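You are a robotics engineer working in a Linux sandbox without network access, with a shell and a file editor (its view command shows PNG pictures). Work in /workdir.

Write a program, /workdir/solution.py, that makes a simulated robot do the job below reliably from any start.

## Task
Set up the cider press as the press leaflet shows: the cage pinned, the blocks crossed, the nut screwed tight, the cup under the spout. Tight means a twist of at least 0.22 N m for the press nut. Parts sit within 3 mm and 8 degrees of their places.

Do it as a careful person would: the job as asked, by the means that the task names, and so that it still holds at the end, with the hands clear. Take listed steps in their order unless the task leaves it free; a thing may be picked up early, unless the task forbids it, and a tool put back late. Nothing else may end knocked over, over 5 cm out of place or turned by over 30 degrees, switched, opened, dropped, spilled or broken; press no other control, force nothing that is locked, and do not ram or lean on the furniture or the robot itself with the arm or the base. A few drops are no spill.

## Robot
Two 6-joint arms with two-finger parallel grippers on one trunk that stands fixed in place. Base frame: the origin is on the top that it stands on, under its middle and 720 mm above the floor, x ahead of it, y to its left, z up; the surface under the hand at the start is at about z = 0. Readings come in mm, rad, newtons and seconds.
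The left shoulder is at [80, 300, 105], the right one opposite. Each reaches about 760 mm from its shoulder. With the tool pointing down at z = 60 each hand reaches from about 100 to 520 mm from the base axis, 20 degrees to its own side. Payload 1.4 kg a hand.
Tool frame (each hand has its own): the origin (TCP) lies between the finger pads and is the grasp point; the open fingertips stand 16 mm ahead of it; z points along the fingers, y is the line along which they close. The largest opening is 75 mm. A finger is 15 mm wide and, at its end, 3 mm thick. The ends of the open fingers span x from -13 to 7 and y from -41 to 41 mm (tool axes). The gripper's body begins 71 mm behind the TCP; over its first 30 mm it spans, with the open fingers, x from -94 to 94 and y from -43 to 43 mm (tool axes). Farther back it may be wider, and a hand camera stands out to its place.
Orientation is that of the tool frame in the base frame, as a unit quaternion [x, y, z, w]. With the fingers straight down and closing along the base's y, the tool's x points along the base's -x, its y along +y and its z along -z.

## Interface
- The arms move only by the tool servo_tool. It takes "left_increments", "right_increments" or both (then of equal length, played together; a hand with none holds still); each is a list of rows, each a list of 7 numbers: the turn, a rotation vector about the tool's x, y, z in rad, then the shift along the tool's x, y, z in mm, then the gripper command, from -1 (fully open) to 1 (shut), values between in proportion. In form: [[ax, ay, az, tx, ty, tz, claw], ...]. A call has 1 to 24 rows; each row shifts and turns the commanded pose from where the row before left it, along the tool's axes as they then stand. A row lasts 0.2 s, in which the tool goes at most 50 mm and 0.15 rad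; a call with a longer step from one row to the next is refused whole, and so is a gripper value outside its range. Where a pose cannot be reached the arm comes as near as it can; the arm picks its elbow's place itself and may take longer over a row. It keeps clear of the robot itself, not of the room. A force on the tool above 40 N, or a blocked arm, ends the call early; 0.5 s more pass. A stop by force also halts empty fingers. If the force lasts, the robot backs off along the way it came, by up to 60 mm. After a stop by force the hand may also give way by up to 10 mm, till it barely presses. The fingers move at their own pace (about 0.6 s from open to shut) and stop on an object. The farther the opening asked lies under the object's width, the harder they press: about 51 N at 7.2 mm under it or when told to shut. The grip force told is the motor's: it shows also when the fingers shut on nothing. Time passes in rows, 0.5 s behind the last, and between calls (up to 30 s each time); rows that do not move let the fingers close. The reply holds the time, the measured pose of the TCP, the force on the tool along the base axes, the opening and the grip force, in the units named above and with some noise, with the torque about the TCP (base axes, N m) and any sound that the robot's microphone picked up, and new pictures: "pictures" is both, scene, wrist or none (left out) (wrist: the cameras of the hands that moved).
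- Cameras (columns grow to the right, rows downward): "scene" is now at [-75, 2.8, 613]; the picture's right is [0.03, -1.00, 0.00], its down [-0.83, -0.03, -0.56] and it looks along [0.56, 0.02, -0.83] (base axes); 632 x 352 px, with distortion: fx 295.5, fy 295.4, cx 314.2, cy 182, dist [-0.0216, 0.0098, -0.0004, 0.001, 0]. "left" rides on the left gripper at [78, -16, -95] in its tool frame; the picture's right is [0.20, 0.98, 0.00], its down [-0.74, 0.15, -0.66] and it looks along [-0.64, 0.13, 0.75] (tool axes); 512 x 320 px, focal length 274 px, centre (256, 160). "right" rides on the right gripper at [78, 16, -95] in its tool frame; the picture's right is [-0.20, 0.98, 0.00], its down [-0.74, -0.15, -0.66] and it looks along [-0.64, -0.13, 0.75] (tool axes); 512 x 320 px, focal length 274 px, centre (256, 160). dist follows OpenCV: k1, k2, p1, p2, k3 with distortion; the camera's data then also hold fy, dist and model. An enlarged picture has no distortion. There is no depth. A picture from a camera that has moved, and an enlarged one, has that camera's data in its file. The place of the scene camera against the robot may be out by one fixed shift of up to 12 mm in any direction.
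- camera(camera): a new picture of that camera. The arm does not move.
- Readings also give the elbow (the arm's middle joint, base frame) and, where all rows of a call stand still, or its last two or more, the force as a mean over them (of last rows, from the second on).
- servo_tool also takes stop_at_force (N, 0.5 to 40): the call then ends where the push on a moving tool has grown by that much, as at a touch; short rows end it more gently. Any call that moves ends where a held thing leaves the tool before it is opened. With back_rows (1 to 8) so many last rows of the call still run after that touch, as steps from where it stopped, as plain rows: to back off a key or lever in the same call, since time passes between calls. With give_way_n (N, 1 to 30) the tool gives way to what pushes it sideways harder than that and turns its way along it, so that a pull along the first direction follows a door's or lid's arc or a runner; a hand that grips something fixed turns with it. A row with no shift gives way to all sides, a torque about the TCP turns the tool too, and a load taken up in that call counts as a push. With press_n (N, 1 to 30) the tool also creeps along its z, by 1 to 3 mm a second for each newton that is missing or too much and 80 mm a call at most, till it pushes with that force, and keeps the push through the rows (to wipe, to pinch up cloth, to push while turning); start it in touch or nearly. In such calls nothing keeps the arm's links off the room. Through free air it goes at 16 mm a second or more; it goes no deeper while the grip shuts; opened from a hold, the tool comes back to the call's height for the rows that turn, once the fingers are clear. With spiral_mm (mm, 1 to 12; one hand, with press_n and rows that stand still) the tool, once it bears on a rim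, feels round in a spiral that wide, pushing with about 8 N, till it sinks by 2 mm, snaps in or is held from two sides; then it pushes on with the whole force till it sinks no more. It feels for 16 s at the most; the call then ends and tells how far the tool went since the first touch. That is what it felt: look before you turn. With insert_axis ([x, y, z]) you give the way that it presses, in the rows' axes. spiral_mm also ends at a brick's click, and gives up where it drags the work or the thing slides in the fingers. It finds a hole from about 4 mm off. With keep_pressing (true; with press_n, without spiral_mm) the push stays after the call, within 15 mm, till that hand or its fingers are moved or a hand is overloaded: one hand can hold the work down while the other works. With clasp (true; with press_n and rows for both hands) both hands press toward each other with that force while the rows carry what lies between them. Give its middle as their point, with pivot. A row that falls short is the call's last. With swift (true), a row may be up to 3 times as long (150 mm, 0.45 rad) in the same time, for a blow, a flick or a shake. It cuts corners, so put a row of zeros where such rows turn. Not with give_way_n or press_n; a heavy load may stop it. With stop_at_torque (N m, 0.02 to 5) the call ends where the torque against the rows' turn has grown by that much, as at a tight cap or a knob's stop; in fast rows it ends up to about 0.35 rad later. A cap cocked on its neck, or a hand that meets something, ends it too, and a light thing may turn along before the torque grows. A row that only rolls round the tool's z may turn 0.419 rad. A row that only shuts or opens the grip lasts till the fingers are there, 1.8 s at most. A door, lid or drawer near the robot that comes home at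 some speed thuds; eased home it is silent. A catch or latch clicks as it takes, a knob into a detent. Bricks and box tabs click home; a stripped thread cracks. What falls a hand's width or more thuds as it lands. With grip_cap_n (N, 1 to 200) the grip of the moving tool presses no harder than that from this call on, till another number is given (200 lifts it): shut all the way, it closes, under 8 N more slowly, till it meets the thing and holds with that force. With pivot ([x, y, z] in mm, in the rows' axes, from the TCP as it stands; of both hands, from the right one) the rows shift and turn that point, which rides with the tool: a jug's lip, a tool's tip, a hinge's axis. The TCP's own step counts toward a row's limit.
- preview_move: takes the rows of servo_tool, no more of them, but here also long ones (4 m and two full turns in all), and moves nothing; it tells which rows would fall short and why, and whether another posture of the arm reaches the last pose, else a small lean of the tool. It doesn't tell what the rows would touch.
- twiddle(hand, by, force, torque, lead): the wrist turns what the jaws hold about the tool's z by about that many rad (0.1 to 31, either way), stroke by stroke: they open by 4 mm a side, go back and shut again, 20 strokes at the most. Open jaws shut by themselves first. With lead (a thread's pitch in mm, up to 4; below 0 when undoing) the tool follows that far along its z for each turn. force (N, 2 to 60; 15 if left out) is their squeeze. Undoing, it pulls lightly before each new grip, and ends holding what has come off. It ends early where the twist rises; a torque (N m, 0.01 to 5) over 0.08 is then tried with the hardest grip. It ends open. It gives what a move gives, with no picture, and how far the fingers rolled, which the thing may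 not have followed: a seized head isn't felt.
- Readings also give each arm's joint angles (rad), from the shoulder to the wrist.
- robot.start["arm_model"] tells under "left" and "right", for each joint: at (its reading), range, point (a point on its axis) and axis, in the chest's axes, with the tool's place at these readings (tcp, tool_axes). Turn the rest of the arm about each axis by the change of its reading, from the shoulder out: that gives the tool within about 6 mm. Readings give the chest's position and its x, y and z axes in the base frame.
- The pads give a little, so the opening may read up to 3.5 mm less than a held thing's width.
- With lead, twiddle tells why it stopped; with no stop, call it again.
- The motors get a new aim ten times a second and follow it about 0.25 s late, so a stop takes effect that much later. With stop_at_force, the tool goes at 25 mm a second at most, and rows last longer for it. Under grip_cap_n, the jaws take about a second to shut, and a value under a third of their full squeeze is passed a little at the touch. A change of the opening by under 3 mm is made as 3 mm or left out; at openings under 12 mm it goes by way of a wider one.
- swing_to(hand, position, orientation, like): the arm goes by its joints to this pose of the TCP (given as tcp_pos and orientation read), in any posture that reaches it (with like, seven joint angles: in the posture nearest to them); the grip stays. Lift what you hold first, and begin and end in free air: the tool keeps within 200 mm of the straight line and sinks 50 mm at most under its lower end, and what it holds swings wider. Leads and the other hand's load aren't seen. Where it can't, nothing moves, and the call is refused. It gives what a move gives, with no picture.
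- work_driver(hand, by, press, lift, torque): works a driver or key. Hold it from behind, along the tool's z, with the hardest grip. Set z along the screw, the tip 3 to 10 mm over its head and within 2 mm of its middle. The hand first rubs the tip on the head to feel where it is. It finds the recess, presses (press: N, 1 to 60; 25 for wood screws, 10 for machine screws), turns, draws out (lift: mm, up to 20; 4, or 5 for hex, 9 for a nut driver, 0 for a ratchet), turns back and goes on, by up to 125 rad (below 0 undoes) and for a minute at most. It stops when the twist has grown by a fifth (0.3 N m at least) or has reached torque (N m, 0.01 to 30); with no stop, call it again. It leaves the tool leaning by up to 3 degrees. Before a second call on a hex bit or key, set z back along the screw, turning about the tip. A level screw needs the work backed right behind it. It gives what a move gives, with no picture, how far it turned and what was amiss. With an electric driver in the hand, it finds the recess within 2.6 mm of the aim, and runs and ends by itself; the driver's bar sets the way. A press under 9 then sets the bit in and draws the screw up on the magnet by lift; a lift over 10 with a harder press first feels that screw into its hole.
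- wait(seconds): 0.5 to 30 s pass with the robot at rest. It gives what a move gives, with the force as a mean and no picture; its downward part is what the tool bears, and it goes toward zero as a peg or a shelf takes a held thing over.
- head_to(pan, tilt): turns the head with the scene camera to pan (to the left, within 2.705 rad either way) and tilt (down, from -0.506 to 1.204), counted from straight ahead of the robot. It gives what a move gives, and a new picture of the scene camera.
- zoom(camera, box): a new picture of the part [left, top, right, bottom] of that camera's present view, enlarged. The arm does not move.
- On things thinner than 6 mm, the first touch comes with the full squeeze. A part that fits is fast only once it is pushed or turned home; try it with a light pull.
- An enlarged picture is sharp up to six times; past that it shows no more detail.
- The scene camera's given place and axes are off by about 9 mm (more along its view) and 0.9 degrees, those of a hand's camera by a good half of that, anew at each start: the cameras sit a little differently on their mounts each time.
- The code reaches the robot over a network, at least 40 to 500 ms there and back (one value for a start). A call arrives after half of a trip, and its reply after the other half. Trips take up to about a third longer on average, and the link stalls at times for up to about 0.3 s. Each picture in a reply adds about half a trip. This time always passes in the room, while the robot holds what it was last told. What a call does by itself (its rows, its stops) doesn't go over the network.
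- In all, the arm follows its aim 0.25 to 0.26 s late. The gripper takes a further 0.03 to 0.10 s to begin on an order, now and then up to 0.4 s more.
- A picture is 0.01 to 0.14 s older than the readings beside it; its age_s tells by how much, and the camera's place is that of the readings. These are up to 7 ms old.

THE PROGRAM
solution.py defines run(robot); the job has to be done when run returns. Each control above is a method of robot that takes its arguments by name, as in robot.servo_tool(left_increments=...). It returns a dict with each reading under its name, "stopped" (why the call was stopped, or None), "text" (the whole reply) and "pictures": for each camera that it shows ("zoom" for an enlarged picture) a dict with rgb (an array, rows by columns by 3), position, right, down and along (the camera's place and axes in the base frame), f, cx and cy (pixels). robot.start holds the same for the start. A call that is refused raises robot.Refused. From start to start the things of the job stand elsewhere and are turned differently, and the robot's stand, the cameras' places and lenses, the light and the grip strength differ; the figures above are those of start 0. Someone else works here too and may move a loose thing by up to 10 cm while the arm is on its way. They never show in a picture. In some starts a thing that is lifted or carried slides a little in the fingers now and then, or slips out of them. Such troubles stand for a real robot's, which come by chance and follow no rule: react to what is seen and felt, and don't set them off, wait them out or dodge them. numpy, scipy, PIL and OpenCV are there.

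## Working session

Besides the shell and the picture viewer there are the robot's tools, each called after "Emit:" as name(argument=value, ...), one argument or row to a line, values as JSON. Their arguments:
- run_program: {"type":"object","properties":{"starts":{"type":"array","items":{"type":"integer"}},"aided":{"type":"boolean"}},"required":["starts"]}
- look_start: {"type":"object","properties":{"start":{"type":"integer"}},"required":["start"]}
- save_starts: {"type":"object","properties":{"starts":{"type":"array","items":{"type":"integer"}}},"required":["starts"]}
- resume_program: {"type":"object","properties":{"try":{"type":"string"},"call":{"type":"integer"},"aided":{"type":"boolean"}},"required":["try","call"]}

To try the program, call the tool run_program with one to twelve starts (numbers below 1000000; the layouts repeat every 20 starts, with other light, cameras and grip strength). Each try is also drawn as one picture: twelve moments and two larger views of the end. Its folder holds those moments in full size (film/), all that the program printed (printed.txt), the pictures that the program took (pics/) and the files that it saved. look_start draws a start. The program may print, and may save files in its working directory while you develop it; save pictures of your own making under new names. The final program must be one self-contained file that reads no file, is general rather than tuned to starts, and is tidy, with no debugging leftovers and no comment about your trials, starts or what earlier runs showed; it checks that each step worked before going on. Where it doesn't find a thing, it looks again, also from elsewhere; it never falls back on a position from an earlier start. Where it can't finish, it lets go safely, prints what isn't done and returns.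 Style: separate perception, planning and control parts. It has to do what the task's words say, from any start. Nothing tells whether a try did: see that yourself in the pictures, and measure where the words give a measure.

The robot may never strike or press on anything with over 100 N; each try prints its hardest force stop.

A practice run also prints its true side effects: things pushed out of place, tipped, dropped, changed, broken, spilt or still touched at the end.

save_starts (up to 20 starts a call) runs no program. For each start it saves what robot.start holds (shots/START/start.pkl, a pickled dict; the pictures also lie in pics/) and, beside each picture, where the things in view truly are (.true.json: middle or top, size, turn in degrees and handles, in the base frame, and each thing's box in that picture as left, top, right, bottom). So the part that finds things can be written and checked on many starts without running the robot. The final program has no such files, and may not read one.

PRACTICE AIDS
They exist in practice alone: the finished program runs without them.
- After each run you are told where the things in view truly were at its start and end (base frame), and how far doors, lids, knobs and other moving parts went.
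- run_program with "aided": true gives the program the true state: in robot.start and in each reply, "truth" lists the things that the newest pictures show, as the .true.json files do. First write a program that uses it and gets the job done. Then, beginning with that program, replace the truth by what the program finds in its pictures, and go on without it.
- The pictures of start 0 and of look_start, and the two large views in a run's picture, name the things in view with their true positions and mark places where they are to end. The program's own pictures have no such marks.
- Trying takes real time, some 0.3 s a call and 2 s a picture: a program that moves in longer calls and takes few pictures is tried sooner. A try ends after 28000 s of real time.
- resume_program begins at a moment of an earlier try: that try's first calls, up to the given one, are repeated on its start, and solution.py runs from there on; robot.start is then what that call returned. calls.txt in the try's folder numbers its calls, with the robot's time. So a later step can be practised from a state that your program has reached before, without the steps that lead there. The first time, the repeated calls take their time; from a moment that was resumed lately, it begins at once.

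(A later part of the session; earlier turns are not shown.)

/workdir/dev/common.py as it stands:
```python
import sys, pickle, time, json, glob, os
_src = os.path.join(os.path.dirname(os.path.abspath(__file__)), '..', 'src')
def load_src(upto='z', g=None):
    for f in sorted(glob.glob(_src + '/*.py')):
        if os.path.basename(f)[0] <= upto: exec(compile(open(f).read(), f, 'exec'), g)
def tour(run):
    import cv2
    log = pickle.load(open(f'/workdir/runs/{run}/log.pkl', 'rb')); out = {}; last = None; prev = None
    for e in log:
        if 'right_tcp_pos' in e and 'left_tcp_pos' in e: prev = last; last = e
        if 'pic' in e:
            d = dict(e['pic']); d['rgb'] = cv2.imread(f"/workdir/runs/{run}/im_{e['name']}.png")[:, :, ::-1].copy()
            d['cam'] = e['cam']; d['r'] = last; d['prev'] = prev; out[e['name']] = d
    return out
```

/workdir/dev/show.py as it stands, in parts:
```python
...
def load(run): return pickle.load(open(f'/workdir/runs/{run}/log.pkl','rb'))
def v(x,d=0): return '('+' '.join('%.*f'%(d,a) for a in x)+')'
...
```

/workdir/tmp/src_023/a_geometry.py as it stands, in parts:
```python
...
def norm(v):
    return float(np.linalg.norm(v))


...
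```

Emit:
run_program(
  starts=[100,103,105,106,107,108,111,112,113,115,116,118],
  aided=true,
)

```text
start 100: the program ran to its end; ended at 1100 s after 752 calls; force stops 0; side effects: none; picture: runs/023_start100/film.png
truly, at the start (base frame, mm): low-eyed cage half middle [358.0, 504.0, 49.0], turned -34.0 degrees; high-eyed cage half middle [301.0, 314.0, 53.0], turned -89.0 degrees; locking pin middle [188.0, 216.0, 45.0], turned -89.0 degrees; half-moon lid middle [153.0, -481.0, 26.0], turned 26.0 degrees; locking pin middle [243.0, 217.0, 45.0], turned -89.0 degrees; half-moon lid middle [327.0, -427.0, 26.0], turned -88.0 degrees; pressing block middle [409.0, -103.0, 11.0], turned 102.0 degrees; pressing block middle [223.0, -289.0, 21.0], turned -88.0 degrees; pressing block middle [275.0, -288.0, 21.0], turned -88.0 degrees; pressing block middle [327.0, -286.0, 21.0], turned -88.0 degrees; thrust plate middle [396.0, -284.0, 23.0], turned 2.0 degrees; thrust washer middle [133.0, 113.0, 5.0], turned 117.0 degrees; tasting cup middle [504.0, 74.0, 19.0], turned -32.0 degrees; press nut middle [482.0, -119.0, 13.0], turned -110.0 degrees; cage board middle [281.0, 328.0, 22.0], turned -89.0 degrees; press leaflet middle [545.0, -390.0, 133.0], turned -90.0 degrees
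truly, at the end (base frame, mm): low-eyed cage half middle [242.0, -71.0, 93.0], turned -90.0 degrees; high-eyed cage half middle [243.0, -138.0, 93.0], turned -90.0 degrees; locking pin middle [328.0, -105.0, 120.0], turned -134.0 degrees; half-moon lid middle [274.0, -105.0, 123.0], turned -90.0 degrees; locking pin middle [156.0, -104.0, 120.0], turned -165.0 degrees; half-moon lid middle [209.0, -105.0, 123.0], turned 90.0 degrees; pressing block middle [274.0, -105.0, 153.0], turned 90.0 degrees; pressing block middle [243.0, -74.0, 131.0], turned -180.0 degrees; pressing block middle [243.0, -137.0, 131.0], turned -179.0 degrees; pressing block middle [210.0, -106.0, 153.0], turned -90.0 degrees; thrust plate middle [243.0, -105.0, 170.0], turned -90.0 degrees; thrust washer middle [243.0, -105.0, 181.0], turned 44.0 degrees; tasting cup middle [102.0, -105.0, 19.0], turned -153.0 degrees; press nut middle [242.0, -105.0, 199.0], turned -159.0 degrees; press leaflet middle [545.0, -390.0, 133.0], turned -90.0 degrees; cider press middle [230.0, -105.0, 104.0], turned -90.0 degrees
Trouble: the pin slipped out of the fingers.
Trouble: the lid slipped out of the fingers.
Trouble: the lid is not where it was.
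The press is set up.

start 103: the program ran to its end; ended at 1538 s after 866 calls; force stops 0; side effects: none; picture: runs/023_start103/film.png
truly, at the start (base frame, mm): low-eyed cage half middle [275.0, 393.0, 53.0], turned -69.0 degrees; high-eyed cage half middle [365.0, 257.0, 53.0], turned -90.0 degrees; locking pin middle [250.0, 160.0, 45.0], turned -90.0 degrees; half-moon lid middle [283.0, -475.0, 26.0], turned -90.0 degrees; locking pin middle [305.0, 160.0, 45.0], turned -90.0 degrees; half-moon lid middle [378.0, -476.0, 26.0], turned -90.0 degrees; pressing block middle [227.0, -334.0, 21.0], turned -90.0 degrees; pressing block middle [441.0, -415.0, 21.0], turned -83.0 degrees; pressing block middle [331.0, -335.0, 21.0], turned -90.0 degrees; pressing block middle [383.0, -335.0, 21.0], turned -90.0 degrees; thrust plate middle [462.0, -167.0, 6.0], turned -90.0 degrees; thrust washer middle [259.0, -6.0, 5.0], turned -48.0 degrees; tasting cup middle [513.0, 109.0, 19.0], turned 5.0 degrees; press nut middle [170.0, -445.0, 13.0], turned -126.0 degrees; cage board middle [345.0, 270.0, 22.0], turned -90.0 degrees; block board middle [342.0, -420.0, 9.0], turned -90.0 degrees
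truly, at the end (base frame, mm): low-eyed cage half middle [292.0, -121.0, 93.0], turned -90.0 degrees; high-eyed cage half middle [291.0, -188.0, 93.0], turned -90.0 degrees; locking pin middle [378.0, -155.0, 120.0], turned -151.0 degrees; half-moon lid middle [260.0, -155.0, 124.0], turned 90.0 degrees; locking pin middle [206.0, -154.0, 120.0], turned -136.0 degrees; half-moon lid middle [324.0, -156.0, 123.0], turned -90.0 degrees; pressing block middle [261.0, -154.0, 153.0], turned 91.0 degrees; pressing block middle [291.0, -124.0, 131.0], turned -1.0 degrees; pressing block middle [325.0, -156.0, 153.0], turned -90.0 degrees; pressing block middle [292.0, -187.0, 131.0], turned -1.0 degrees; thrust plate middle [293.0, -155.0, 170.0], turned -89.0 degrees; thrust washer middle [293.0, -155.0, 181.0], turned 57.0 degrees; tasting cup middle [151.0, -155.0, 19.0], turned 10.0 degrees; press nut middle [292.0, -155.0, 199.0], turned -3.0 degrees; cider press middle [280.0, -155.0, 104.0], turned -90.0 degrees; cage board middle [345.0, 270.0, 22.0], turned -90.0 degrees
The press is set up.

start 105: the program ran to its end; ended at 1189 s after 747 calls; force stops 0; side effects: none; picture: runs/023_start105/film.png
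truly, at the start (base frame, mm): low-eyed cage half middle [327.0, 444.0, 50.0], turned 124.0 degrees; high-eyed cage half middle [372.0, 255.0, 53.0], turned -92.0 degrees; locking pin middle [254.0, 162.0, 45.0], turned -92.0 degrees; half-moon lid middle [208.0, -451.0, 24.0], turned 178.0 degrees; locking pin middle [309.0, 160.0, 45.0], turned -92.0 degrees; half-moon lid middle [392.0, -462.0, 26.0], turned -90.0 degrees; pressing block middle [405.0, -582.0, 11.0], turned -173.0 degrees; pressing block middle [237.0, -302.0, 21.0], turned 173.0 degrees; pressing block middle [345.0, -321.0, 21.0], turned -90.0 degrees; pressing block middle [397.0, -321.0, 21.0], turned -90.0 degrees; thrust plate middle [466.0, -321.0, 23.0], turned 0.0 degrees; thrust washer middle [179.0, 271.0, 5.0], turned 107.0 degrees; tasting cup middle [554.0, 108.0, 19.0], turned 111.0 degrees; press nut middle [491.0, -164.0, 13.0], turned -74.0 degrees; cage board middle [352.0, 269.0, 22.0], turned -92.0 degrees; block board middle [356.0, -406.0, 9.0], turned -90.0 degrees
truly, at the end (base frame, mm): low-eyed cage half middle [292.0, -122.0, 93.0], turned -90.0 degrees; high-eyed cage half middle [292.0, -189.0, 93.0], turned -90.0 degrees; locking pin middle [379.0, -155.0, 120.0], turned -151.0 degrees; half-moon lid middle [324.0, -156.0, 123.0], turned -90.0 degrees; locking pin middle [206.0, -156.0, 120.0], turned -108.0 degrees; half-moon lid middle [260.0, -156.0, 123.0], turned 90.0 degrees; pressing block middle [291.0, -186.0, 131.0], turned -179.0 degrees; pressing block middle [291.0, -123.0, 131.0], turned 179.0 degrees; pressing block middle [324.0, -154.0, 153.0], turned -89.0 degrees; pressing block middle [260.0, -156.0, 153.0], turned 90.0 degrees; thrust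 plate middle [293.0, -156.0, 170.0], turned 91.0 degrees; thrust washer middle [293.0, -156.0, 181.0], turned 13.0 degrees; tasting cup middle [153.0, -155.0, 19.0], turned 127.0 degrees; press nut middle [292.0, -155.0, 199.0], turned -1.0 degrees; cider press middle [280.0, -155.0, 104.0], turned -90.0 degrees; cage board middle [352.0, 269.0, 22.0], turned -92.0 degrees
Trouble: the block is not where it was.
Trouble: the washer slipped out of the fingers.
The press is set up.

start 106: the program ran to its end; ended at 923 s after 711 calls; force stops 0; side effects: none; picture: runs/023_start106/film.png
truly, at the start (base frame, mm): low-eyed cage half middle [345.0, 411.0, 53.0], turned -99.0 degrees; high-eyed cage half middle [327.0, 295.0, 53.0], turned -99.0 degrees; locking pin middle [198.0, 218.0, 45.0], turned -99.0 degrees; half-moon lid middle [204.0, -490.0, 26.0], turned -27.0 degrees; locking pin middle [252.0, 210.0, 45.0], turned -99.0 degrees; half-moon lid middle [345.0, -462.0, 26.0], turned 33.0 degrees; pressing block middle [201.0, -326.0, 20.0], turned 138.0 degrees; pressing block middle [287.0, -303.0, 21.0], turned -92.0 degrees; pressing block middle [339.0, -304.0, 21.0], turned -92.0 degrees; pressing block middle [391.0, -306.0, 21.0], turned -92.0 degrees; thrust plate middle [478.0, -78.0, 6.0], turned -178.0 degrees; thrust washer middle [495.0, 89.0, 5.0], turned -152.0 degrees; tasting cup middle [131.0, 170.0, 19.0], turned 155.0 degrees; press nut middle [461.0, -443.0, 23.0], turned -92.0 degrees; cage board middle [309.0, 312.0, 22.0], turned -99.0 degrees; block board middle [348.0, -389.0, 9.0], turned -92.0 degrees
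truly, at the end (base frame, mm): low-eyed cage half middle [293.0, -72.0, 93.0], turned -91.0 degrees; high-eyed cage half middle [292.0, -138.0, 93.0], turned -91.0 degrees; locking pin middle [206.0, -104.0, 120.0], turned 172.0 degrees; half-moon lid middle [261.0, -106.0, 124.0], turned 91.0 degrees; locking pin middle [379.0, -106.0, 120.0], turned -159.0 degrees; half-moon lid middle [325.0, -105.0, 123.0], turned -90.0 degrees; pressing block middle [323.0, -105.0, 153.0], turned 90.0 degrees; pressing block middle [291.0, -137.0, 131.0], turned 180.0 degrees; pressing block middle [259.0, -106.0, 153.0], turned -90.0 degrees; pressing block middle [291.0, -74.0, 131.0], turned 179.0 degrees; thrust plate middle [293.0, -105.0, 170.0], turned 91.0 degrees; thrust washer middle [293.0, -105.0, 181.0], turned -168.0 degrees; tasting cup middle [152.0, -105.0, 19.0], turned -53.0 degrees; press nut middle [292.0, -105.0, 199.0], turned -13.0 degrees; cider press middle [280.0, -105.0, 104.0], turned -90.0 degrees; cage board middle [309.0, 312.0, 22.0], turned -99.0 degrees
The press is set up.

start 107: the program ran to its end; ended at 1329 s after 762 calls; force stops 0; side effects: none; picture: runs/023_start107/film.png
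truly, at the start (base frame, mm): low-eyed cage half middle [310.0, 436.0, 49.0], turned -50.0 degrees; high-eyed cage half middle [364.0, 254.0, 53.0], turned -85.0 degrees; locking pin middle [257.0, 149.0, 45.0], turned -85.0 degrees; half-moon lid middle [297.0, -462.0, 26.0], turned -90.0 degrees; locking pin middle [312.0, 153.0, 45.0], turned -85.0 degrees; half-moon lid middle [392.0, -462.0, 26.0], turned -90.0 degrees; pressing block middle [127.0, -427.0, 11.0], turned -134.0 degrees; pressing block middle [209.0, -304.0, 20.0], turned -28.0 degrees; pressing block middle [345.0, -321.0, 21.0], turned -90.0 degrees; pressing block middle [397.0, -321.0, 21.0], turned -90.0 degrees; thrust plate middle [543.0, -104.0, 6.0], turned -79.0 degrees; thrust washer middle [270.0, -10.0, 5.0], turned 45.0 degrees; tasting cup middle [451.0, 7.0, 19.0], turned -98.0 degrees; press nut middle [471.0, -456.0, 23.0], turned -90.0 degrees; cage board middle [343.0, 266.0, 22.0], turned -85.0 degrees; block board middle [356.0, -406.0, 9.0], turned -90.0 degrees
truly, at the end (base frame, mm): low-eyed cage half middle [292.0, -122.0, 93.0], turned -91.0 degrees; high-eyed cage half middle [293.0, -189.0, 93.0], turned -90.0 degrees; locking pin middle [379.0, -155.0, 120.0], turned -136.0 degrees; half-moon lid middle [260.0, -156.0, 124.0], turned 90.0 degrees; locking pin middle [206.0, -155.0, 120.0], turned -104.0 degrees; half-moon lid middle [325.0, -155.0, 123.0], turned -89.0 degrees; pressing block middle [290.0, -186.0, 131.0], turned 0.0 degrees; pressing block middle [324.0, -155.0, 153.0], turned -89.0 degrees; pressing block middle [259.0, -155.0, 153.0], turned -89.0 degrees; pressing block middle [291.0, -124.0, 131.0], turned 179.0 degrees; thrust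 plate middle [293.0, -156.0, 170.0], turned -89.0 degrees; thrust washer middle [292.0, -155.0, 181.0], turned 151.0 degrees; tasting cup middle [152.0, -154.0, 19.0], turned -114.0 degrees; press nut middle [292.0, -155.0, 199.0], turned -16.0 degrees; cider press middle [280.0, -155.0, 104.0], turned -90.0 degrees; cage board middle [343.0, 266.0, 22.0], turned -85.0 degrees
Trouble: the pin slipped out of the fingers.
Trouble: the pin is not where it was.
Trouble: the plate cannot be put down as it is held.
Trouble: the plate slipped out of the fingers.
The press is set up.

start 108: the program ran to its end; ended at 1514 s after 1022 calls; force stops 0; side effects: none; picture: runs/023_start108/film.png
truly, at the start (base frame, mm): low-eyed cage half middle [589.0, 38.0, 43.0], turned 130.0 degrees; high-eyed cage half middle [329.0, 260.0, 53.0], turned -89.0 degrees; locking pin middle [215.0, 162.0, 45.0], turned -89.0 degrees; half-moon lid middle [222.0, -512.0, 26.0], turned 85.0 degrees; locking pin middle [270.0, 163.0, 45.0], turned -89.0 degrees; half-moon lid middle [371.0, -487.0, 26.0], turned -90.0 degrees; pressing block middle [271.0, -346.0, 21.0], turned -90.0 degrees; pressing block middle [323.0, -346.0, 21.0], turned -90.0 degrees; pressing block middle [375.0, -346.0, 21.0], turned -90.0 degrees; thrust plate middle [444.0, -346.0, 23.0], turned 0.0 degrees; thrust washer middle [180.0, 272.0, 14.0], turned -155.0 degrees; tasting cup middle [154.0, 112.0, 19.0], turned 125.0 degrees; press nut middle [449.0, -480.0, 23.0], turned -90.0 degrees; cage board middle [308.0, 273.0, 22.0], turned -89.0 degrees; cider press middle [280.0, -155.0, 104.0], turned -90.0 degrees; block board middle [334.0, -431.0, 9.0], turned -90.0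 degrees
truly, at the end (base frame, mm): low-eyed cage half middle [293.0, -122.0, 93.0], turned -90.0 degrees; high-eyed cage half middle [293.0, -189.0, 93.0], turned -90.0 degrees; locking pin middle [379.0, -156.0, 120.0], turned -149.0 degrees; half-moon lid middle [260.0, -155.0, 124.0], turned 90.0 degrees; locking pin middle [206.0, -155.0, 120.0], turned -121.0 degrees; half-moon lid middle [324.0, -155.0, 123.0], turned -90.0 degrees; pressing block middle [291.0, -122.0, 131.0], turned 0.0 degrees; pressing block middle [292.0, -187.0, 131.0], turned 1.0 degrees; pressing block middle [325.0, -156.0, 153.0], turned -90.0 degrees; pressing block middle [260.0, -156.0, 153.0], turned 90.0 degrees; thrust plate middle [293.0, -155.0, 170.0], turned 90.0 degrees; thrust washer middle [293.0, -155.0, 181.0], turned -159.0 degrees; tasting cup middle [152.0, -155.0, 19.0], turned -116.0 degrees; press nut middle [292.0, -155.0, 199.0], turned -16.0 degrees; cider press middle [280.0, -155.0, 104.0], turned -90.0 degrees; cage board middle [308.0, 273.0, 22.0], turned -89.0 degrees
Trouble: the arm was stopped on its way.
Trouble: the washer is not where it was.
Trouble: the fingers did not shut well on the washer.
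Trouble: there is no room for the fingers at the washer.
Trouble: the arm was stopped on its way.
Trouble: the fingers did not shut well on the washer.
The press is set up.

start 111: the program ran to its end; ended at 915 s after 710 calls; force stops 0; side effects: none; picture: runs/023_start111/film.png
truly, at the start (base frame, mm): low-eyed cage half middle [310.0, 478.0, 49.0], turned -23.0 degrees; high-eyed cage half middle [365.0, 307.0, 53.0], turned -90.0 degrees; locking pin middle [250.0, 210.0, 45.0], turned -90.0 degrees; half-moon lid middle [185.0, -443.0, 21.0], turned 100.0 degrees; locking pin middle [305.0, 210.0, 45.0], turned -90.0 degrees; half-moon lid middle [346.0, -414.0, 26.0], turned 30.0 degrees; pressing block middle [191.0, -282.0, 11.0], turned 91.0 degrees; pressing block middle [293.0, -271.0, 21.0], turned -90.0 degrees; pressing block middle [345.0, -271.0, 21.0], turned -90.0 degrees; pressing block middle [397.0, -271.0, 21.0], turned -90.0 degrees; thrust plate middle [526.0, -91.0, 6.0], turned -48.0 degrees; thrust washer middle [176.0, 125.0, 5.0], turned 83.0 degrees; tasting cup middle [467.0, 66.0, 19.0], turned 41.0 degrees; press nut middle [471.0, -406.0, 23.0], turned -90.0 degrees; cage board middle [345.0, 320.0, 22.0], turned -90.0 degrees; block board middle [356.0, -356.0, 9.0], turned -90.0 degrees
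truly, at the end (base frame, mm): low-eyed cage half middle [292.0, -72.0, 93.0], turned -90.0 degrees; high-eyed cage half middle [293.0, -139.0, 93.0], turned -90.0 degrees; locking pin middle [379.0, -105.0, 120.0], turned -123.0 degrees; half-moon lid middle [261.0, -105.0, 123.0], turned 90.0 degrees; locking pin middle [206.0, -105.0, 120.0], turned -149.0 degrees; half-moon lid middle [325.0, -104.0, 123.0], turned -90.0 degrees; pressing block middle [260.0, -105.0, 153.0], turned 90.0 degrees; pressing block middle [325.0, -105.0, 153.0], turned -90.0 degrees; pressing block middle [291.0, -138.0, 131.0], turned 179.0 degrees; pressing block middle [291.0, -74.0, 131.0], turned -179.0 degrees; thrust plate middle [293.0, -105.0, 170.0], turned -90.0 degrees; thrust washer middle [293.0, -105.0, 181.0], turned 27.0 degrees; tasting cup middle [152.0, -105.0, 19.0], turned 40.0 degrees; press nut middle [292.0, -105.0, 199.0], turned -7.0 degrees; cider press middle [280.0, -105.0, 104.0], turned -90.0 degrees; cage board middle [345.0, 320.0, 22.0], turned -90.0 degrees
Trouble: the lid is not where it was.
The press is set up.

start 112: the program ran to its end; ended at 974 s after 721 calls; force stops 0; side effects: none; picture: runs/023_start112/film.png
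truly, at the start (base frame, mm): low-eyed cage half middle [471.0, 433.0, 49.0], turned 5.0 degrees; high-eyed cage half middle [365.0, 257.0, 53.0], turned -90.0 degrees; locking pin middle [250.0, 160.0, 45.0], turned -90.0 degrees; half-moon lid middle [213.0, -477.0, 26.0], turned 76.0 degrees; locking pin middle [305.0, 160.0, 45.0], turned -90.0 degrees; half-moon lid middle [389.0, -465.0, 26.0], turned -91.0 degrees; pressing block middle [209.0, -330.0, 20.0], turned 20.0 degrees; pressing block middle [291.0, -323.0, 21.0], turned -91.0 degrees; pressing block middle [343.0, -324.0, 21.0], turned -91.0 degrees; pressing block middle [395.0, -324.0, 21.0], turned -91.0 degrees; thrust plate middle [506.0, -151.0, 6.0], turned -118.0 degrees; thrust washer middle [229.0, 313.0, 15.0], turned 87.0 degrees; tasting cup middle [181.0, 159.0, 19.0], turned 125.0 degrees; press nut middle [451.0, -485.0, 23.0], turned -91.0 degrees; cage board middle [345.0, 270.0, 22.0], turned -90.0 degrees; block board middle [353.0, -409.0, 9.0], turned -91.0 degrees
truly, at the end (base frame, mm): low-eyed cage half middle [291.0, -122.0, 93.0], turned -91.0 degrees; high-eyed cage half middle [292.0, -189.0, 93.0], turned -90.0 degrees; locking pin middle [378.0, -156.0, 120.0], turned -122.0 degrees; half-moon lid middle [324.0, -155.0, 124.0], turned -90.0 degrees; locking pin middle [205.0, -154.0, 120.0], turned -120.0 degrees; half-moon lid middle [260.0, -155.0, 123.0], turned 90.0 degrees; pressing block middle [259.0, -156.0, 153.0], turned 91.0 degrees; pressing block middle [323.0, -156.0, 153.0], turned -91.0 degrees; pressing block middle [291.0, -187.0, 131.0], turned 180.0 degrees; pressing block middle [291.0, -123.0, 131.0], turned 179.0 degrees; thrust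 plate middle [292.0, -155.0, 170.0], turned -90.0 degrees; thrust washer middle [292.0, -154.0, 181.0], turned 55.0 degrees; tasting cup middle [152.0, -154.0, 19.0], turned 64.0 degrees; press nut middle [292.0, -155.0, 199.0], turned -17.0 degrees; cider press middle [280.0, -155.0, 104.0], turned -90.0 degrees; cage board middle [345.0, 270.0, 22.0], turned -90.0 degrees
The press is set up.

start 113: the program ran to its end; ended at 1080 s after 793 calls; force stops 0; side effects: none; picture: runs/023_start113/film.png
truly, at the start (base frame, mm): low-eyed cage half middle [371.0, 456.0, 48.0], turned -60.0 degrees; high-eyed cage half middle [340.0, 253.0, 53.0], turned -94.0 degrees; locking pin middle [219.0, 164.0, 45.0], turned -94.0 degrees; half-moon lid middle [220.0, -453.0, 26.0], turned -143.0 degrees; locking pin middle [274.0, 160.0, 45.0], turned -94.0 degrees; half-moon lid middle [373.0, -471.0, 26.0], turned -90.0 degrees; pressing block middle [222.0, -330.0, 21.0], turned -90.0 degrees; pressing block middle [274.0, -330.0, 21.0], turned -90.0 degrees; pressing block middle [326.0, -330.0, 21.0], turned -90.0 degrees; pressing block middle [378.0, -330.0, 21.0], turned -90.0 degrees; thrust plate middle [527.0, -152.0, 6.0], turned 48.0 degrees; thrust washer middle [443.0, 126.0, 13.0], turned -167.0 degrees; tasting cup middle [521.0, 212.0, 19.0], turned -151.0 degrees; press nut middle [451.0, -466.0, 23.0], turned -90.0 degrees; cage board middle [321.0, 268.0, 22.0], turned -94.0 degrees; block board middle [336.0, -415.0, 9.0], turned -90.0 degrees
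truly, at the end (base frame, mm): low-eyed cage half middle [293.0, -122.0, 93.0], turned -90.0 degrees; high-eyed cage half middle [292.0, -189.0, 93.0], turned -90.0 degrees; locking pin middle [379.0, -156.0, 120.0], turned -156.0 degrees; half-moon lid middle [325.0, -155.0, 123.0], turned -90.0 degrees; locking pin middle [206.0, -155.0, 120.0], turned -126.0 degrees; half-moon lid middle [261.0, -156.0, 123.0], turned 90.0 degrees; pressing block middle [291.0, -123.0, 131.0], turned -180.0 degrees; pressing block middle [324.0, -155.0, 153.0], turned -90.0 degrees; pressing block middle [291.0, -187.0, 131.0], turned -179.0 degrees; pressing block middle [261.0, -156.0, 153.0], turned 91.0 degrees; thrust plate middle [293.0, -156.0, 170.0], turned 90.0 degrees; thrust washer middle [292.0, -155.0, 181.0], turned 115.0 degrees; tasting cup middle [152.0, -155.0, 19.0], turned -155.0 degrees; press nut middle [292.0, -155.0, 199.0], turned -3.0 degrees; cider press middle [280.0, -155.0, 104.0], turned -90.0 degrees; cage board middle [321.0, 268.0, 22.0], turned -94.0 degrees
The press is set up.

start 115: the program ran to its end; ended at 1156 s after 948 calls; force stops 0; side effects: none; picture: runs/023_start115/film.png
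truly, at the start (base frame, mm): low-eyed cage half middle [410.0, 426.0, 48.0], turned -90.0 degrees; high-eyed cage half middle [335.0, 262.0, 53.0], turned -97.0 degrees; locking pin middle [209.0, 181.0, 45.0], turned -97.0 degrees; locking pin middle [264.0, 174.0, 45.0], turned -97.0 degrees; half-moon lid middle [384.0, -480.0, 26.0], turned -88.0 degrees; pressing block middle [451.0, -172.0, 11.0], turned -3.0 degrees; pressing block middle [170.0, -455.0, 16.0], turned 28.0 degrees; pressing block middle [333.0, -340.0, 21.0], turned -88.0 degrees; pressing block middle [385.0, -338.0, 21.0], turned -88.0 degrees; thrust plate middle [543.0, -165.0, 6.0], turned -167.0 degrees; thrust washer middle [203.0, 332.0, 15.0], turned 59.0 degrees; tasting cup middle [458.0, 116.0, 19.0], turned -126.0 degrees; press nut middle [462.0, -471.0, 23.0], turned -88.0 degrees; cage board middle [317.0, 278.0, 22.0], turned -97.0 degrees; block board middle [346.0, -425.0, 9.0], turned -88.0 degrees; cider press middle [280.0, -155.0, 104.0], turned -90.0 degrees
truly, at the end (base frame, mm): low-eyed cage half middle [292.0, -122.0, 93.0], turned -90.0 degrees; high-eyed cage half middle [291.0, -189.0, 93.0], turned -90.0 degrees; locking pin middle [378.0, -156.0, 120.0], turned -155.0 degrees; half-moon lid middle [324.0, -155.0, 123.0], turned -91.0 degrees; locking pin middle [205.0, -156.0, 120.0], turned -142.0 degrees; half-moon lid middle [259.0, -156.0, 123.0], turned 90.0 degrees; pressing block middle [293.0, -123.0, 131.0], turned -1.0 degrees; pressing block middle [324.0, -155.0, 153.0], turned -90.0 degrees; pressing block middle [259.0, -156.0, 153.0], turned 91.0 degrees; pressing block middle [292.0, -186.0, 131.0], turned 0.0 degrees; thrust plate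 middle [293.0, -156.0, 170.0], turned -90.0 degrees; thrust washer middle [292.0, -156.0, 181.0], turned 60.0 degrees; tasting cup middle [153.0, -154.0, 19.0], turned -170.0 degrees; press nut middle [292.0, -155.0, 199.0], turned -7.0 degrees; cider press middle [280.0, -155.0, 104.0], turned -90.0 degrees; cage board middle [317.0, 278.0, 22.0], turned -97.0 degrees
Trouble: the high-eyed half is not where it was.
Trouble: the high-eyed half slipped out of the fingers.
The press is set up.

start 116: the program ran to its end; ended at 1452 s after 844 calls; force stops 0; side effects: none; picture: runs/023_start116/film.png
truly, at the start (base frame, mm): low-eyed cage half middle [290.0, 464.0, 53.0], turned 85.0 degrees; high-eyed cage half middle [346.0, 319.0, 53.0], turned -89.0 degrees; locking pin middle [233.0, 221.0, 45.0], turned -89.0 degrees; half-moon lid middle [274.0, -428.0, 26.0], turned -97.0 degrees; locking pin middle [287.0, 222.0, 45.0], turned -89.0 degrees; half-moon lid middle [368.0, -440.0, 26.0], turned -97.0 degrees; pressing block middle [257.0, -259.0, 21.0], turned -139.0 degrees; pressing block middle [170.0, -382.0, 11.0], turned 86.0 degrees; pressing block middle [338.0, -294.0, 21.0], turned -97.0 degrees; pressing block middle [390.0, -300.0, 21.0], turned -97.0 degrees; thrust plate middle [456.0, -242.0, 16.0], turned -12.0 degrees; thrust washer middle [137.0, 121.0, 5.0], turned -97.0 degrees; tasting cup middle [530.0, 232.0, 19.0], turned 64.0 degrees; press nut middle [447.0, -443.0, 23.0], turned -97.0 degrees; cage board middle [325.0, 332.0, 22.0], turned -89.0 degrees; block board middle [339.0, -380.0, 9.0], turned -97.0 degrees
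truly, at the end (base frame, mm): low-eyed cage half middle [293.0, -71.0, 93.0], turned -90.0 degrees; high-eyed cage half middle [292.0, -138.0, 93.0], turned -90.0 degrees; locking pin middle [379.0, -105.0, 120.0], turned -117.0 degrees; half-moon lid middle [261.0, -104.0, 124.0], turned 90.0 degrees; locking pin middle [206.0, -105.0, 120.0], turned -149.0 degrees; half-moon lid middle [325.0, -105.0, 123.0], turned -90.0 degrees; pressing block middle [293.0, -73.0, 131.0], turned 180.0 degrees; pressing block middle [325.0, -105.0, 153.0], turned 90.0 degrees; pressing block middle [259.0, -105.0, 153.0], turned -90.0 degrees; pressing block middle [291.0, -138.0, 131.0], turned 179.0 degrees; thrust plate middle [293.0, -106.0, 170.0], turned -90.0 degrees; thrust washer middle [293.0, -106.0, 181.0], turned 174.0 degrees; tasting cup middle [153.0, -106.0, 19.0], turned 72.0 degrees; press nut middle [292.0, -105.0, 199.0], turned -1.0 degrees; cider press middle [280.0, -105.0, 104.0], turned -90.0 degrees; cage board middle [325.0, 332.0, 22.0], turned -89.0 degrees
Trouble: the lid is not where it was.
Trouble: the lid slipped out of the fingers.
Trouble: the lid slipped out of the fingers.
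Trouble: the block slipped out of the fingers.
The press is set up.

start 118: the program ran to its end; ended at 1071 s after 771 calls; force stops 0; side effects: none; picture: runs/023_start118/film.png
truly, at the start (base frame, mm): low-eyed cage half middle [414.0, 409.0, 49.0], turned -47.0 degrees; high-eyed cage half middle [369.0, 254.0, 53.0], turned -94.0 degrees; locking pin middle [247.0, 166.0, 45.0], turned -94.0 degrees; half-moon lid middle [240.0, -506.0, 26.0], turned -13.0 degrees; locking pin middle [302.0, 162.0, 45.0], turned -94.0 degrees; half-moon lid middle [392.0, -462.0, 26.0], turned -90.0 degrees; pressing block middle [187.0, -388.0, 11.0], turned 83.0 degrees; pressing block middle [293.0, -321.0, 21.0], turned -90.0 degrees; pressing block middle [345.0, -321.0, 21.0], turned -90.0 degrees; pressing block middle [397.0, -321.0, 21.0], turned -90.0 degrees; thrust plate middle [466.0, -321.0, 23.0], turned 0.0 degrees; thrust washer middle [586.0, 23.0, 5.0], turned -12.0 degrees; tasting cup middle [465.0, -96.0, 19.0], turned 158.0 degrees; press nut middle [471.0, -456.0, 23.0], turned -90.0 degrees; cage board middle [350.0, 269.0, 22.0], turned -94.0 degrees; block board middle [356.0, -406.0, 9.0], turned -90.0 degrees
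truly, at the end (base frame, mm): low-eyed cage half middle [292.0, -122.0, 93.0], turned -90.0 degrees; high-eyed cage half middle [292.0, -189.0, 93.0], turned -90.0 degrees; locking pin middle [378.0, -155.0, 120.0], turned -140.0 degrees; half-moon lid middle [260.0, -156.0, 124.0], turned 90.0 degrees; locking pin middle [205.0, -155.0, 120.0], turned -142.0 degrees; half-moon lid middle [325.0, -155.0, 123.0], turned -90.0 degrees; pressing block middle [290.0, -123.0, 131.0], turned 179.0 degrees; pressing block middle [325.0, -156.0, 153.0], turned -90.0 degrees; pressing block middle [259.0, -155.0, 153.0], turned -90.0 degrees; pressing block middle [290.0, -187.0, 131.0], turned 0.0 degrees; thrust plate middle [293.0, -155.0, 170.0], turned -90.0 degrees; thrust washer middle [293.0, -155.0, 181.0], turned 32.0 degrees; tasting cup middle [153.0, -155.0, 19.0], turned 7.0 degrees; press nut middle [292.0, -155.0, 199.0], turned -30.0 degrees; cider press middle [280.0, -155.0, 104.0], turned -90.0 degrees; cage board middle [350.0, 269.0, 22.0], turned -94.0 degrees
The press is set up.
```

```bash
cd /workdir/dev; export OMP_NUM_THREADS=1 OPENBLAS_NUM_THREADS=1; python3 show.py 023_start108 | grep -n "washer" | cut -c1-420
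```

```text
15:577>do washer 577>look_again washer 577>look_for washer 611>drag washer left 612!drag arm was stopped on its way 612>recover  622>look_again washer 622>look_for washer
16:641>do washer 641>take washer right 2.4 645!take washer is not where it was 645>recover 
17:655>do washer 655>take washer right 2.7 663!take fingers did not shut well on washer 663>recover  673>look_again washer 673>look_for washer
18:682>do washer 682>take washer left 4.2 via 686!take there is no room for fingers at washer 686>recover  687!withdraw arm was stopped on its way 687>recover  697>look_again washer 697>look_for washer
19:727>do washer 727>take washer right 5.0 735!take fingers did not shut well on washer 735>recover 
20:745>do washer 745>look_again washer 745>look_for washer 754>drag washer left 765>drag washer left 776>take washer left 4.0 via 784>lower  797>take washer right 1.9 809>lower 
```

```bash
cd /workdir/dev; export OMP_NUM_THREADS=1 OPENBLAS_NUM_THREADS=1; python3 show.py 023_start108 609 613 | cut -c1-330; echo; python3 show.py 023_start108 641 665 | cut -c1-250; echo;  python3 show.py 023_start108 682 689 | cut -c1-330; echo; python3 show.py 023_start108 727 736 | cut -c1-250
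```

```text
609 t869 r n17 d361.6 (356.3 -294.8 418.2) F(-0 -1 -2) g74.9 
610 t874 l n20 d318.2 (192.6 146.9 112.4) F(1 -0 2) g74.9 
611 camera wash (0.3 2.1 -1.7) t35/34
 611>drag washer left
612 t890 l n15 d141.6 (178.4 241.0 62.0) F(0 -2 2) g0.0 
 612!drag arm was stopped on its way
 612>recover 
 612>withdraw left
613 t892 l n6 d39.9 (177.6 242.0 101.0) F(-1 -0 -2) g0.0 
 613>withdraw right


641 camera wash? (307.1 -679.6 -1.9) t34/34 
 641>do washer
 641>take washer right 2.4
642 t932 r n6 d147.3 (475.6 -414.7 97.2) F(6 -2 2) g51.1 
643 camera wash? (306.9 -679.3 -1.8) t34/34
644 t934 r n6 d42.1 (488.4 -415.8 57.5) F(-2 0 -0) g51.1 
645 camera wash (294.7 -685.0 2.8) t36/34
 645!take washer is not where it was
 645>recover 
 645>withdraw left
 645>withdraw right
646 t936 r n6 d39.7 (490.1 -414.6 92.2) F(-1 -1 -1) g51.1 
647 t940 r n12 d393.2 (351.8 -295.7 428.9) F(0 -1 -5) g51.1 
648 zoom 
649 zoom 
650 zoom 
651 zoom 
652 zoom 
653 zoom 
654 zoom 
 654>review 
655 zoom  
 655>do washer
 655>take washer right 2.7
656 t946 r n12 d380.4 (475.9 -416.2 107.0) F(-8 3 -4) g51.1 
657 camera wash? (297.7 -685.5 7.9) t45/34
658 t948 r n6 d43.1 (484.3 -418.8 66.8) F(-7 1 -2) g51.1 
659 camera wash (301.9 -696.3 0.9) t43/34
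660 t951 r n6 d14.2 (487.1 -431.7 55.5) F(2 0 0) g51.1 
661 t952 r n2 d3.0 (488.2 -432.0 56.1) F(1 -0 -0) g51.1 
662 t954 r n7 d20.9 (480.9 -430.1 37.8) F(1 -0 1) g51.1 stop_at_f=18.0 
663 t955 r n1 d0.0 (480.8 -430.2 37.9) F(1 -0 0) g0.0 grip_cap_=200.0 
 663!take fingers did not shut well on washer
 663>recover 
 663>withdraw left
 663>withdraw right
664 t957 r n6 d39.7 (480.7 -429.8 75.0) F(-2 2 -2) g0.0 
665 t960 r n13 d412.3 (353.1 -298.3 430.3) F(0 -2 -1) g0.0 


682 camera wash (2.0 2.4 -2.6) t26/34 
 682>do washer
 682>take washer left 4.2 via
683 t976 l n9 d121.7 (175.6 268.2 90.4) F(1 -1 0) g51.1 
684 camera wash (-0.8 1.0 1.8) t35/34
685 t980 l n16 d40.8 (169.0 273.7 57.9) F(2 -0 2) g51.1 
686 camera wash (-0.9 1.3 1.2) t34/34
 686!take there is no room for fingers at washer
 686>recover 
 686>withdraw left
687 t982 l n6 d39.8 (168.3 273.3 63.7) F(1 0 -2) g51.1 
 687!withdraw arm was stopped on its way
 687>recover 
 687>withdraw left
688 t983 l n6 d39.8 (168.4 275.3 103.7) F(-1 -2 -1) g51.1 
 688>withdraw right
689 t988 l n19 d370.2 (376.9 297.8 392.7) F(1 0 4) g51.1 


727 camera wash (309.0 -697.6 -9.9) t32/34 
 727>do washer
 727>take washer right 5.0
728 t1058 r n6 d141.0 (472.2 -433.3 87.2) F(-6 3 -3) g51.5 
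729 camera wash? (309.1 -697.6 -9.8) t31/34
730 t1060 r n6 d41.1 (491.7 -436.4 53.5) F(1 1 1) g51.5 
731 camera wash (309.4 -697.9 -9.4) t33/34
732 t1061 r n3 d4.4 (494.2 -432.6 49.6) F(-3 1 -0) g51.5 
733 t1064 r n8 d23.1 (486.8 -431.0 28.6) F(0 -1 0) g51.5 stop_at_f=18.0 
734 t1065 r n1 d2.1 (486.0 -432.7 27.6) F(-3 2 0) g51.5 
735 t1066 r n1 d0.0 (485.9 -432.7 27.7) F(-1 0 -0) g0.0 grip_cap_=200.0 
 735!take fingers did not shut well on washer
 735>recover 
 735>withdraw left
 735>withdraw right
736 t1068 r n6 d39.7 (485.3 -432.7 60.6) F(3 -1 -2) g0.0 
```

```bash
cd /workdir/dev; export OMP_NUM_THREADS=1 OPENBLAS_NUM_THREADS=1; cat > tmpq.py <<'EOF'
from show import *
LOG,EV=load('023_start108'); last=None
for i,(n,kw,r) in enumerate(LOG):
    for t in r.get('truth',[]):
        if t['name']=='thrust washer':
            c=np.array(t['centre'])
            if last is None or norm(c-last)>1.5: print(i,v(c,1),'tilt',t.get('tilt'))
            last=c
EOF
python3 tmpq.py | head -30; ls ../runs/023_start108/pics | sed -n '1,3p'
```

```text
0 (180.0 272.0 14.0) tilt 34
761 (177.0 272.0 13.0) tilt 24
772 (167.0 247.0 11.0) tilt 21
783 (166.0 247.0 37.0) tilt 17
785 (302.0 51.0 35.0) tilt 4
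788 (300.0 49.0 31.0) tilt 3
789 (300.0 49.0 6.0) tilt 2
808 (299.0 48.0 28.0) tilt 1
810 (293.0 -154.0 236.0) tilt 2
813 (294.0 -155.0 231.0) tilt 1
814 (292.0 -156.0 215.0) tilt 0
817 (294.0 -155.0 216.0) tilt 2
819 (292.0 -155.0 199.0) tilt 1
822 (292.0 -155.0 197.0) tilt 1
823 (293.0 -155.0 182.0) tilt 2
000_left.json
000_left.png
000_right.json
```

```bash
cd /workdir/dev; export OMP_NUM_THREADS=1 OPENBLAS_NUM_THREADS=1; cat ../src/d_search.py | sed -n 60,189p; cat refind.py; sed -n 1,40p perc.py
```

```text
        free = self.flattened(free, cv2.BORDER_CONSTANT)
        for layer, (i, k) in zip(self.layers, self.index):
            keep = free.take(i, 0, mode="clip").take(k, 1, mode="clip")
            layer *= keep
            layer += 2 - 2 * keep

    def search(self, shape, turns, count):
        """The likeliest few poses of a shape that touches the floor in one of these orientations."""
        heights = [-((shape.hull - shape.centre) @ R[2]).min() for R in turns]
        tiles = np.ceil(self.cells * self.cell / max(0.42 * self.eye_at[2], 100)).astype(int)
        cuts = [np.linspace(0, cells, n + 1).astype(int) for cells, n in zip(self.cells, tiles)]
        found = []
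        for (i0, i1), (k0, k1) in itertools.product(*(zip(c, c[1:]) for c in cuts)):
            windows = np.lib.stride_tricks.sliding_window_view(self.layers, (i1 - i0, k1 - k0), (2, 3))
            middle = self.box[0] + self.cell * np.array([i0 + i1, k0 + k1]) / 2
            for R, z in zip(turns, heights):
                toward = unit(self.eye_at - [*middle, z])
                points, along = (v @ R.T for v in template(shape, tuple(np.round(4 * toward @ R))))
                along = along[:, :2] - along[:, 2:] * toward[:2] / toward[2]
                i, k = np.round(points[:, :2] / self.cell).astype(int).clip(-self.rim, self.rim).T + self.rim
                layer = np.round((points[:, 2] + z) / self.cell).astype(int).clip(0, len(windows) - 1)
                score = windows[layer, sectors(along * [1, -1]), i + i0, k + k0].sum(0, dtype=np.uint8)
                for value, k, i in peaks(score, 1 if len(turns) > 3 else 3, 4):
                    found.append((value, np.array([*(self.box[0] + self.cell * np.array([i + i0, k + k0])), z]), R))
        poses = []
        for _, centre, R in sorted(found, key=lambda f: -f[0])[:60 * count]:
            T = pose(centre + self.floor * UP - R @ shape.centre, R)
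            moves = [np.linalg.norm(apply(T - other, shape.hull), axis=1).max() for other in poses]
            if min(moves, default=np.inf) > 0.17 * shape.radius + 8 and sum(m < shape.radius for m in moves) < 3:
                poses.append(T)
            if len(poses) == count:
                break
        return poses


@functools.lru_cache(None)
def orientations(kind, tilted):
    """The ways that a thing of this kind may stand: level, or tilted by a board's edge."""
    fineness = kind.cell * (3.2 if tilted else 2.2) / kind.shape.levers[2]
    count = math.ceil(2 * np.pi / kind.folds / fineness) if kind.folds else 1
    yaws = [rz(2 * np.pi * n / count / max(kind.folds, 1)) for n in range(count)]
    if not tilted:
        return [R for R in yaws if kind is not LEAFLET or R[0, 0] > 0.5]
    rings = round(kind.lean / max(0.14, 5 / kind.shape.radius))
    return [rot(kind.lean * ring / (rings + 0.3) * rz(a)[0]) @ R for ring in range(1, rings + 1)
            for a in np.arange(6 * ring) * np.pi / (3 * ring) for R in yaws]


@functools.lru_cache(None)
def fallen_orientations(kind):
    """The ways that a thing of this kind may lie after a fall, the level ones among them."""
    count = math.ceil(2 * np.pi * kind.shape.radius / (2.6 * kind.cell))
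    leans = [np.eye(3)] + [rot(0.22 * rz(a)[0]) for a in np.arange(4) * np.pi / 2]
    return orientations(kind, False) + [rz(2 * np.pi * n / count) @ lean @ facing_down(down)
                                        for down in kind.falls for lean in leans for n in range(count)]


def variances(shift, turn):
    return np.diag(np.concatenate([np.broadcast_to(shift, 3), np.broadcast_to(turn, 3)]) ** 2.0)


def about(centre, cov):
    """The covariance of a pose's twist, from that of a twist about a point of it."""
    A = adjoint(pose(centre))
    return A @ cov @ A.T


def sighting_cov(shape, T, eye, across, along, turn):
    """A covariance that is wide along the line of sight."""
    ray = unit(apply(inv(T), eye[:3, 3]) - shape.centre)
    cov = variances(across, turn)
    cov[:3, :3] += along ** 2 * np.outer(ray, ray)
    return about(shape.centre, cov)


class Finder:
    """Searches one picture for things that lie within a box, on floors at these heights, where `allowed` lets them.
    Those that have fallen are also sought where they would show against a backdrop."""

    def __init__(self, picture, eye, box, blockers, allowed, floors=(0,), backdrops=()):
        self.picture, self.eye, self.box, self.floors, self.backdrops = picture, eye, box, floors, backdrops
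        self.blockers, self.allowed, self.views = blockers + [(solids, -0.3) for solids in backdrops], allowed, {}

    def view(self, kind, floor, fallen):
        key = (kind.cell, kind.contrast, floor, fallen)
        if key not in self.views:
            self.views[key] = TopView(self.picture, self.eye, self.box, *key[:3])
            self.views[key].erase(Solids.joined([s for s, _ in self.blockers if not (fallen and s in self.backdrops)]))
        return self.views[key]

    def explain(self, solids):
        self.blockers.append((solids, -0.3))
        for view in self.views.values():
            view.erase(solids)

    def fit(self, kind, T):
        """The fit near a pose, with its evidence: the match, lowered where little shows or the colour is wrong."""
        turn = 0.02 + 3.5 / kind.shape.radius if kind in PARTS else [0.01, 0.01, 0.03]
        cov = sighting_cov(kind.shape, T, self.eye, 3 if kind in PARTS else 5, 12, turn)
        fit = Fit(kind.shape, T, self.picture, self.eye, cov, self.blockers, shifts=False)
        fit.evidence = fit.score * min(1.0, 0.5 + 0.75 * fit.seen * min(1.0, fit.samples.framed + 0.3))
        if fit.match and kind.colour and not kind.colour(*fit.samples.tint(self.picture)):
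            fit.evidence *= 0.7
        if kind.lean:
            fit.evidence -= min(0.07 * (tilt(fit.pose) / kind.lean) ** 2, 0.08)
        if fit.evidence > 0 and not self.allowed(kind, fit.pose, self.eye[:3, 3]):
            fit.evidence = 0.0
        return fit

    def mark(self, kind, T):
        return mark_shows(kind, T, self.picture, self.eye, self.blockers)

    def best(self, kind, tilted, fallen):
        fit = self.best_of(kind, orientations(kind, False))
        if tilted and kind.lean and fit.evidence < 0.68:
            fit = max(fit, self.best_of(kind, orientations(kind, True)), key=lambda f: f.evidence)
        fits = [fit]
        if fallen and kind.falls:
            fits.append(self.best_of(kind, fallen_orientations(kind), fallen))
        elif kind in BOARDS:
            fits += [self.fit(kind, fit.pose @ pose(R=rz(n * np.pi / 2))) for n in (1, 2, 3)]
        elif kind is PRESS:
            turned = [fit.pose @ pose(R=rz(a)) for a in np.radians(np.arange(0, 360, 2))]
            fits = [self.fit(kind, max(turned, key=lambda T: self.mark(kind, T)))]
        return max(fits, key=lambda f: f.evidence)

    def best_of(self, kind, turns, fallen=False):
        count = 24 if fallen else 14 if kind in BOARDS or len(turns) > 300 else 7
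        views = [self.view(kind, floor, fallen) for floor in self.floors]
        return max((self.fit(kind, T) for view in views for T in view.search(kind.shape, turns, count)), key=lambda f: f.evidence)
"""refind.py RUN..: the searches after a fall, again with the present finder"""
import sys; sys.path.insert(0,'/workdir/dev')
from perc import *
import time
for run in sys.argv[1:]:
    R=Replay(run); n=0
    for e in R.EV:
        if e.get('op')=='search' and e['fallen'] and R.LOG[e['call']][0]=='zoom' and n<3:
            i=e['call']; P=Picture(R.reply(i)['pictures']['zoom'],'scene'); box=np.clip(e['args'][1],*REACHES); floors=e['args'][2] if len(e['args'])>2 else (0,)
            have=lambda k:[r for r in e['before'] if r[0]==k]
            bl=[(BY[r[0]].shape.solids.at(r[1]),-0.3) for r in e['before'] if r[0] not in('cage board','block board','leaflet')]+[(STAND,-0.3)]+[(arm_solids(h,PARK),3) for h in SIDE]
            for k in e['fallen']:
                kind=BY[k]
                if len(have(k))>=kind.count: continue
                n+=1; t0=time.time(); F=Finder(P,e['eye'],box,bl,lambda k,T,at:all(norm(apply(T-r[1],k.shape.centre))>14 for r in have(k.name)),floors,[LEAFLET.shape.solids.at(r[1]) for r in have('leaflet')])
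                f=F.best(kind,True,True); c=apply(f.pose,CENTRE[k]); tr=true_of(R.reply(i).get('truth',[]),k,c)
                print(run,i,k,len(floors),c.round(),'t%.0f ev %.2f'%(np.degrees(tilt(f.pose)),f.evidence),tr and (v(c-tr['centre'],0),tr['tilt']),'was',len([r for r in e['after'] if r[0]==k])>len(have(k)),'%.0fs'%(time.time()-t0),flush=True)
"""perc.py RUN from to [show calls..]: replays a try's perception with the present source and compares it with the truth.
   LOGGED=1: draws the logged estimate instead (fast)"""
from show import *
from replay import Replay
import cv2
def overlay(W,P,sc=2,things=None,eye=None,most=130):
    im=cv2.resize(P.rgb[:,:,::-1],None,fx=sc,fy=sc,interpolation=cv2.INTER_CUBIC); im=np.clip((im/255.)**0.6*280,0,255).astype('u1')
    if not most: return im
    th=things or [(t.shape,W.pose(t)) for t in W.things if not t.lost]; eye=W.eye(P) if eye is None else eye
    rb=Watcher.robot_blockers(type('o',(),{'world':W}),P) if W else []
    if W and P.camera!='scene': th.append((fingers_shape(W.gap[P.camera]),W.tool(P.camera)))
    for k,(sh,T) in enumerate(th):
        own=isinstance(sh,Group)
        s=Samples(sh,T,P,eye,[(o.solids.at(X),-0.3) for o,X in th if X is not T]+([] if own else rb),most=most)
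        for p in s.pixels: cv2.circle(im,tuple(np.round((p+0.5)*sc*4-2).astype(int)),4,(255,255,0) if own else (0,255,0),-1,cv2.LINE_AA,2)
    return im
def montage(ims,cols,out='/workdir/tmp/m.png'):
    H=max(i.shape[0] for i in ims);Wd=max(i.shape[1] for i in ims)
    ims=[cv2.copyMakeBorder(i,0,H-i.shape[0],0,Wd-i.shape[1],0) for i in ims]
    while len(ims)%cols: ims.append(np.zeros_like(ims[0]))
    if os.path.exists(out): os.remove(out)
    cv2.imwrite(out,np.vstack([np.hstack(ims[i:i+cols]) for i in range(0,len(ims),cols)]))
def replay(run,upto=10**9,each=None,before=None):
    R=Replay(run); OPS={}
    for e in R.EV:
        if 'op' in e: OPS.setdefault(e['call'],[]).append(e)
    W=World(R.start); V=Watcher(R,W); S=type('S',(),{})(); S.W,S.V,S.R,S.P=W,V,R,None
    def match(rec):
        n,T,h=rec[:3]; c=apply(T,BY[n].shape.centre); ts=[t for t in W.things if t.kind.name==n and t.hand==h]
        t=min(ts,key=lambda t:norm(W.centre(t)-c),default=None)
        return t if t and norm(W.centre(t)-c)<45 else None
    def unpack(x,M):
        if isinstance(x,dict) and 'thing' in x: return None if x['thing'] is None else M[x['thing']]
        if isinstance(x,dict) and 'picture' in x: return S.P
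        if isinstance(x,list): return [y for y in (unpack(y,M) for y in x) if y is not None]
        return tuple(unpack(y,M) for y in x) if isinstance(x,tuple) else x
    zooms=[]; V.table_picture=lambda: merged_picture(zooms[-7:]); last=[]
    for i,(n,kw,r) in enumerate(R.LOG):
        if i>upto: break
        if 'refused' in r: continue
```

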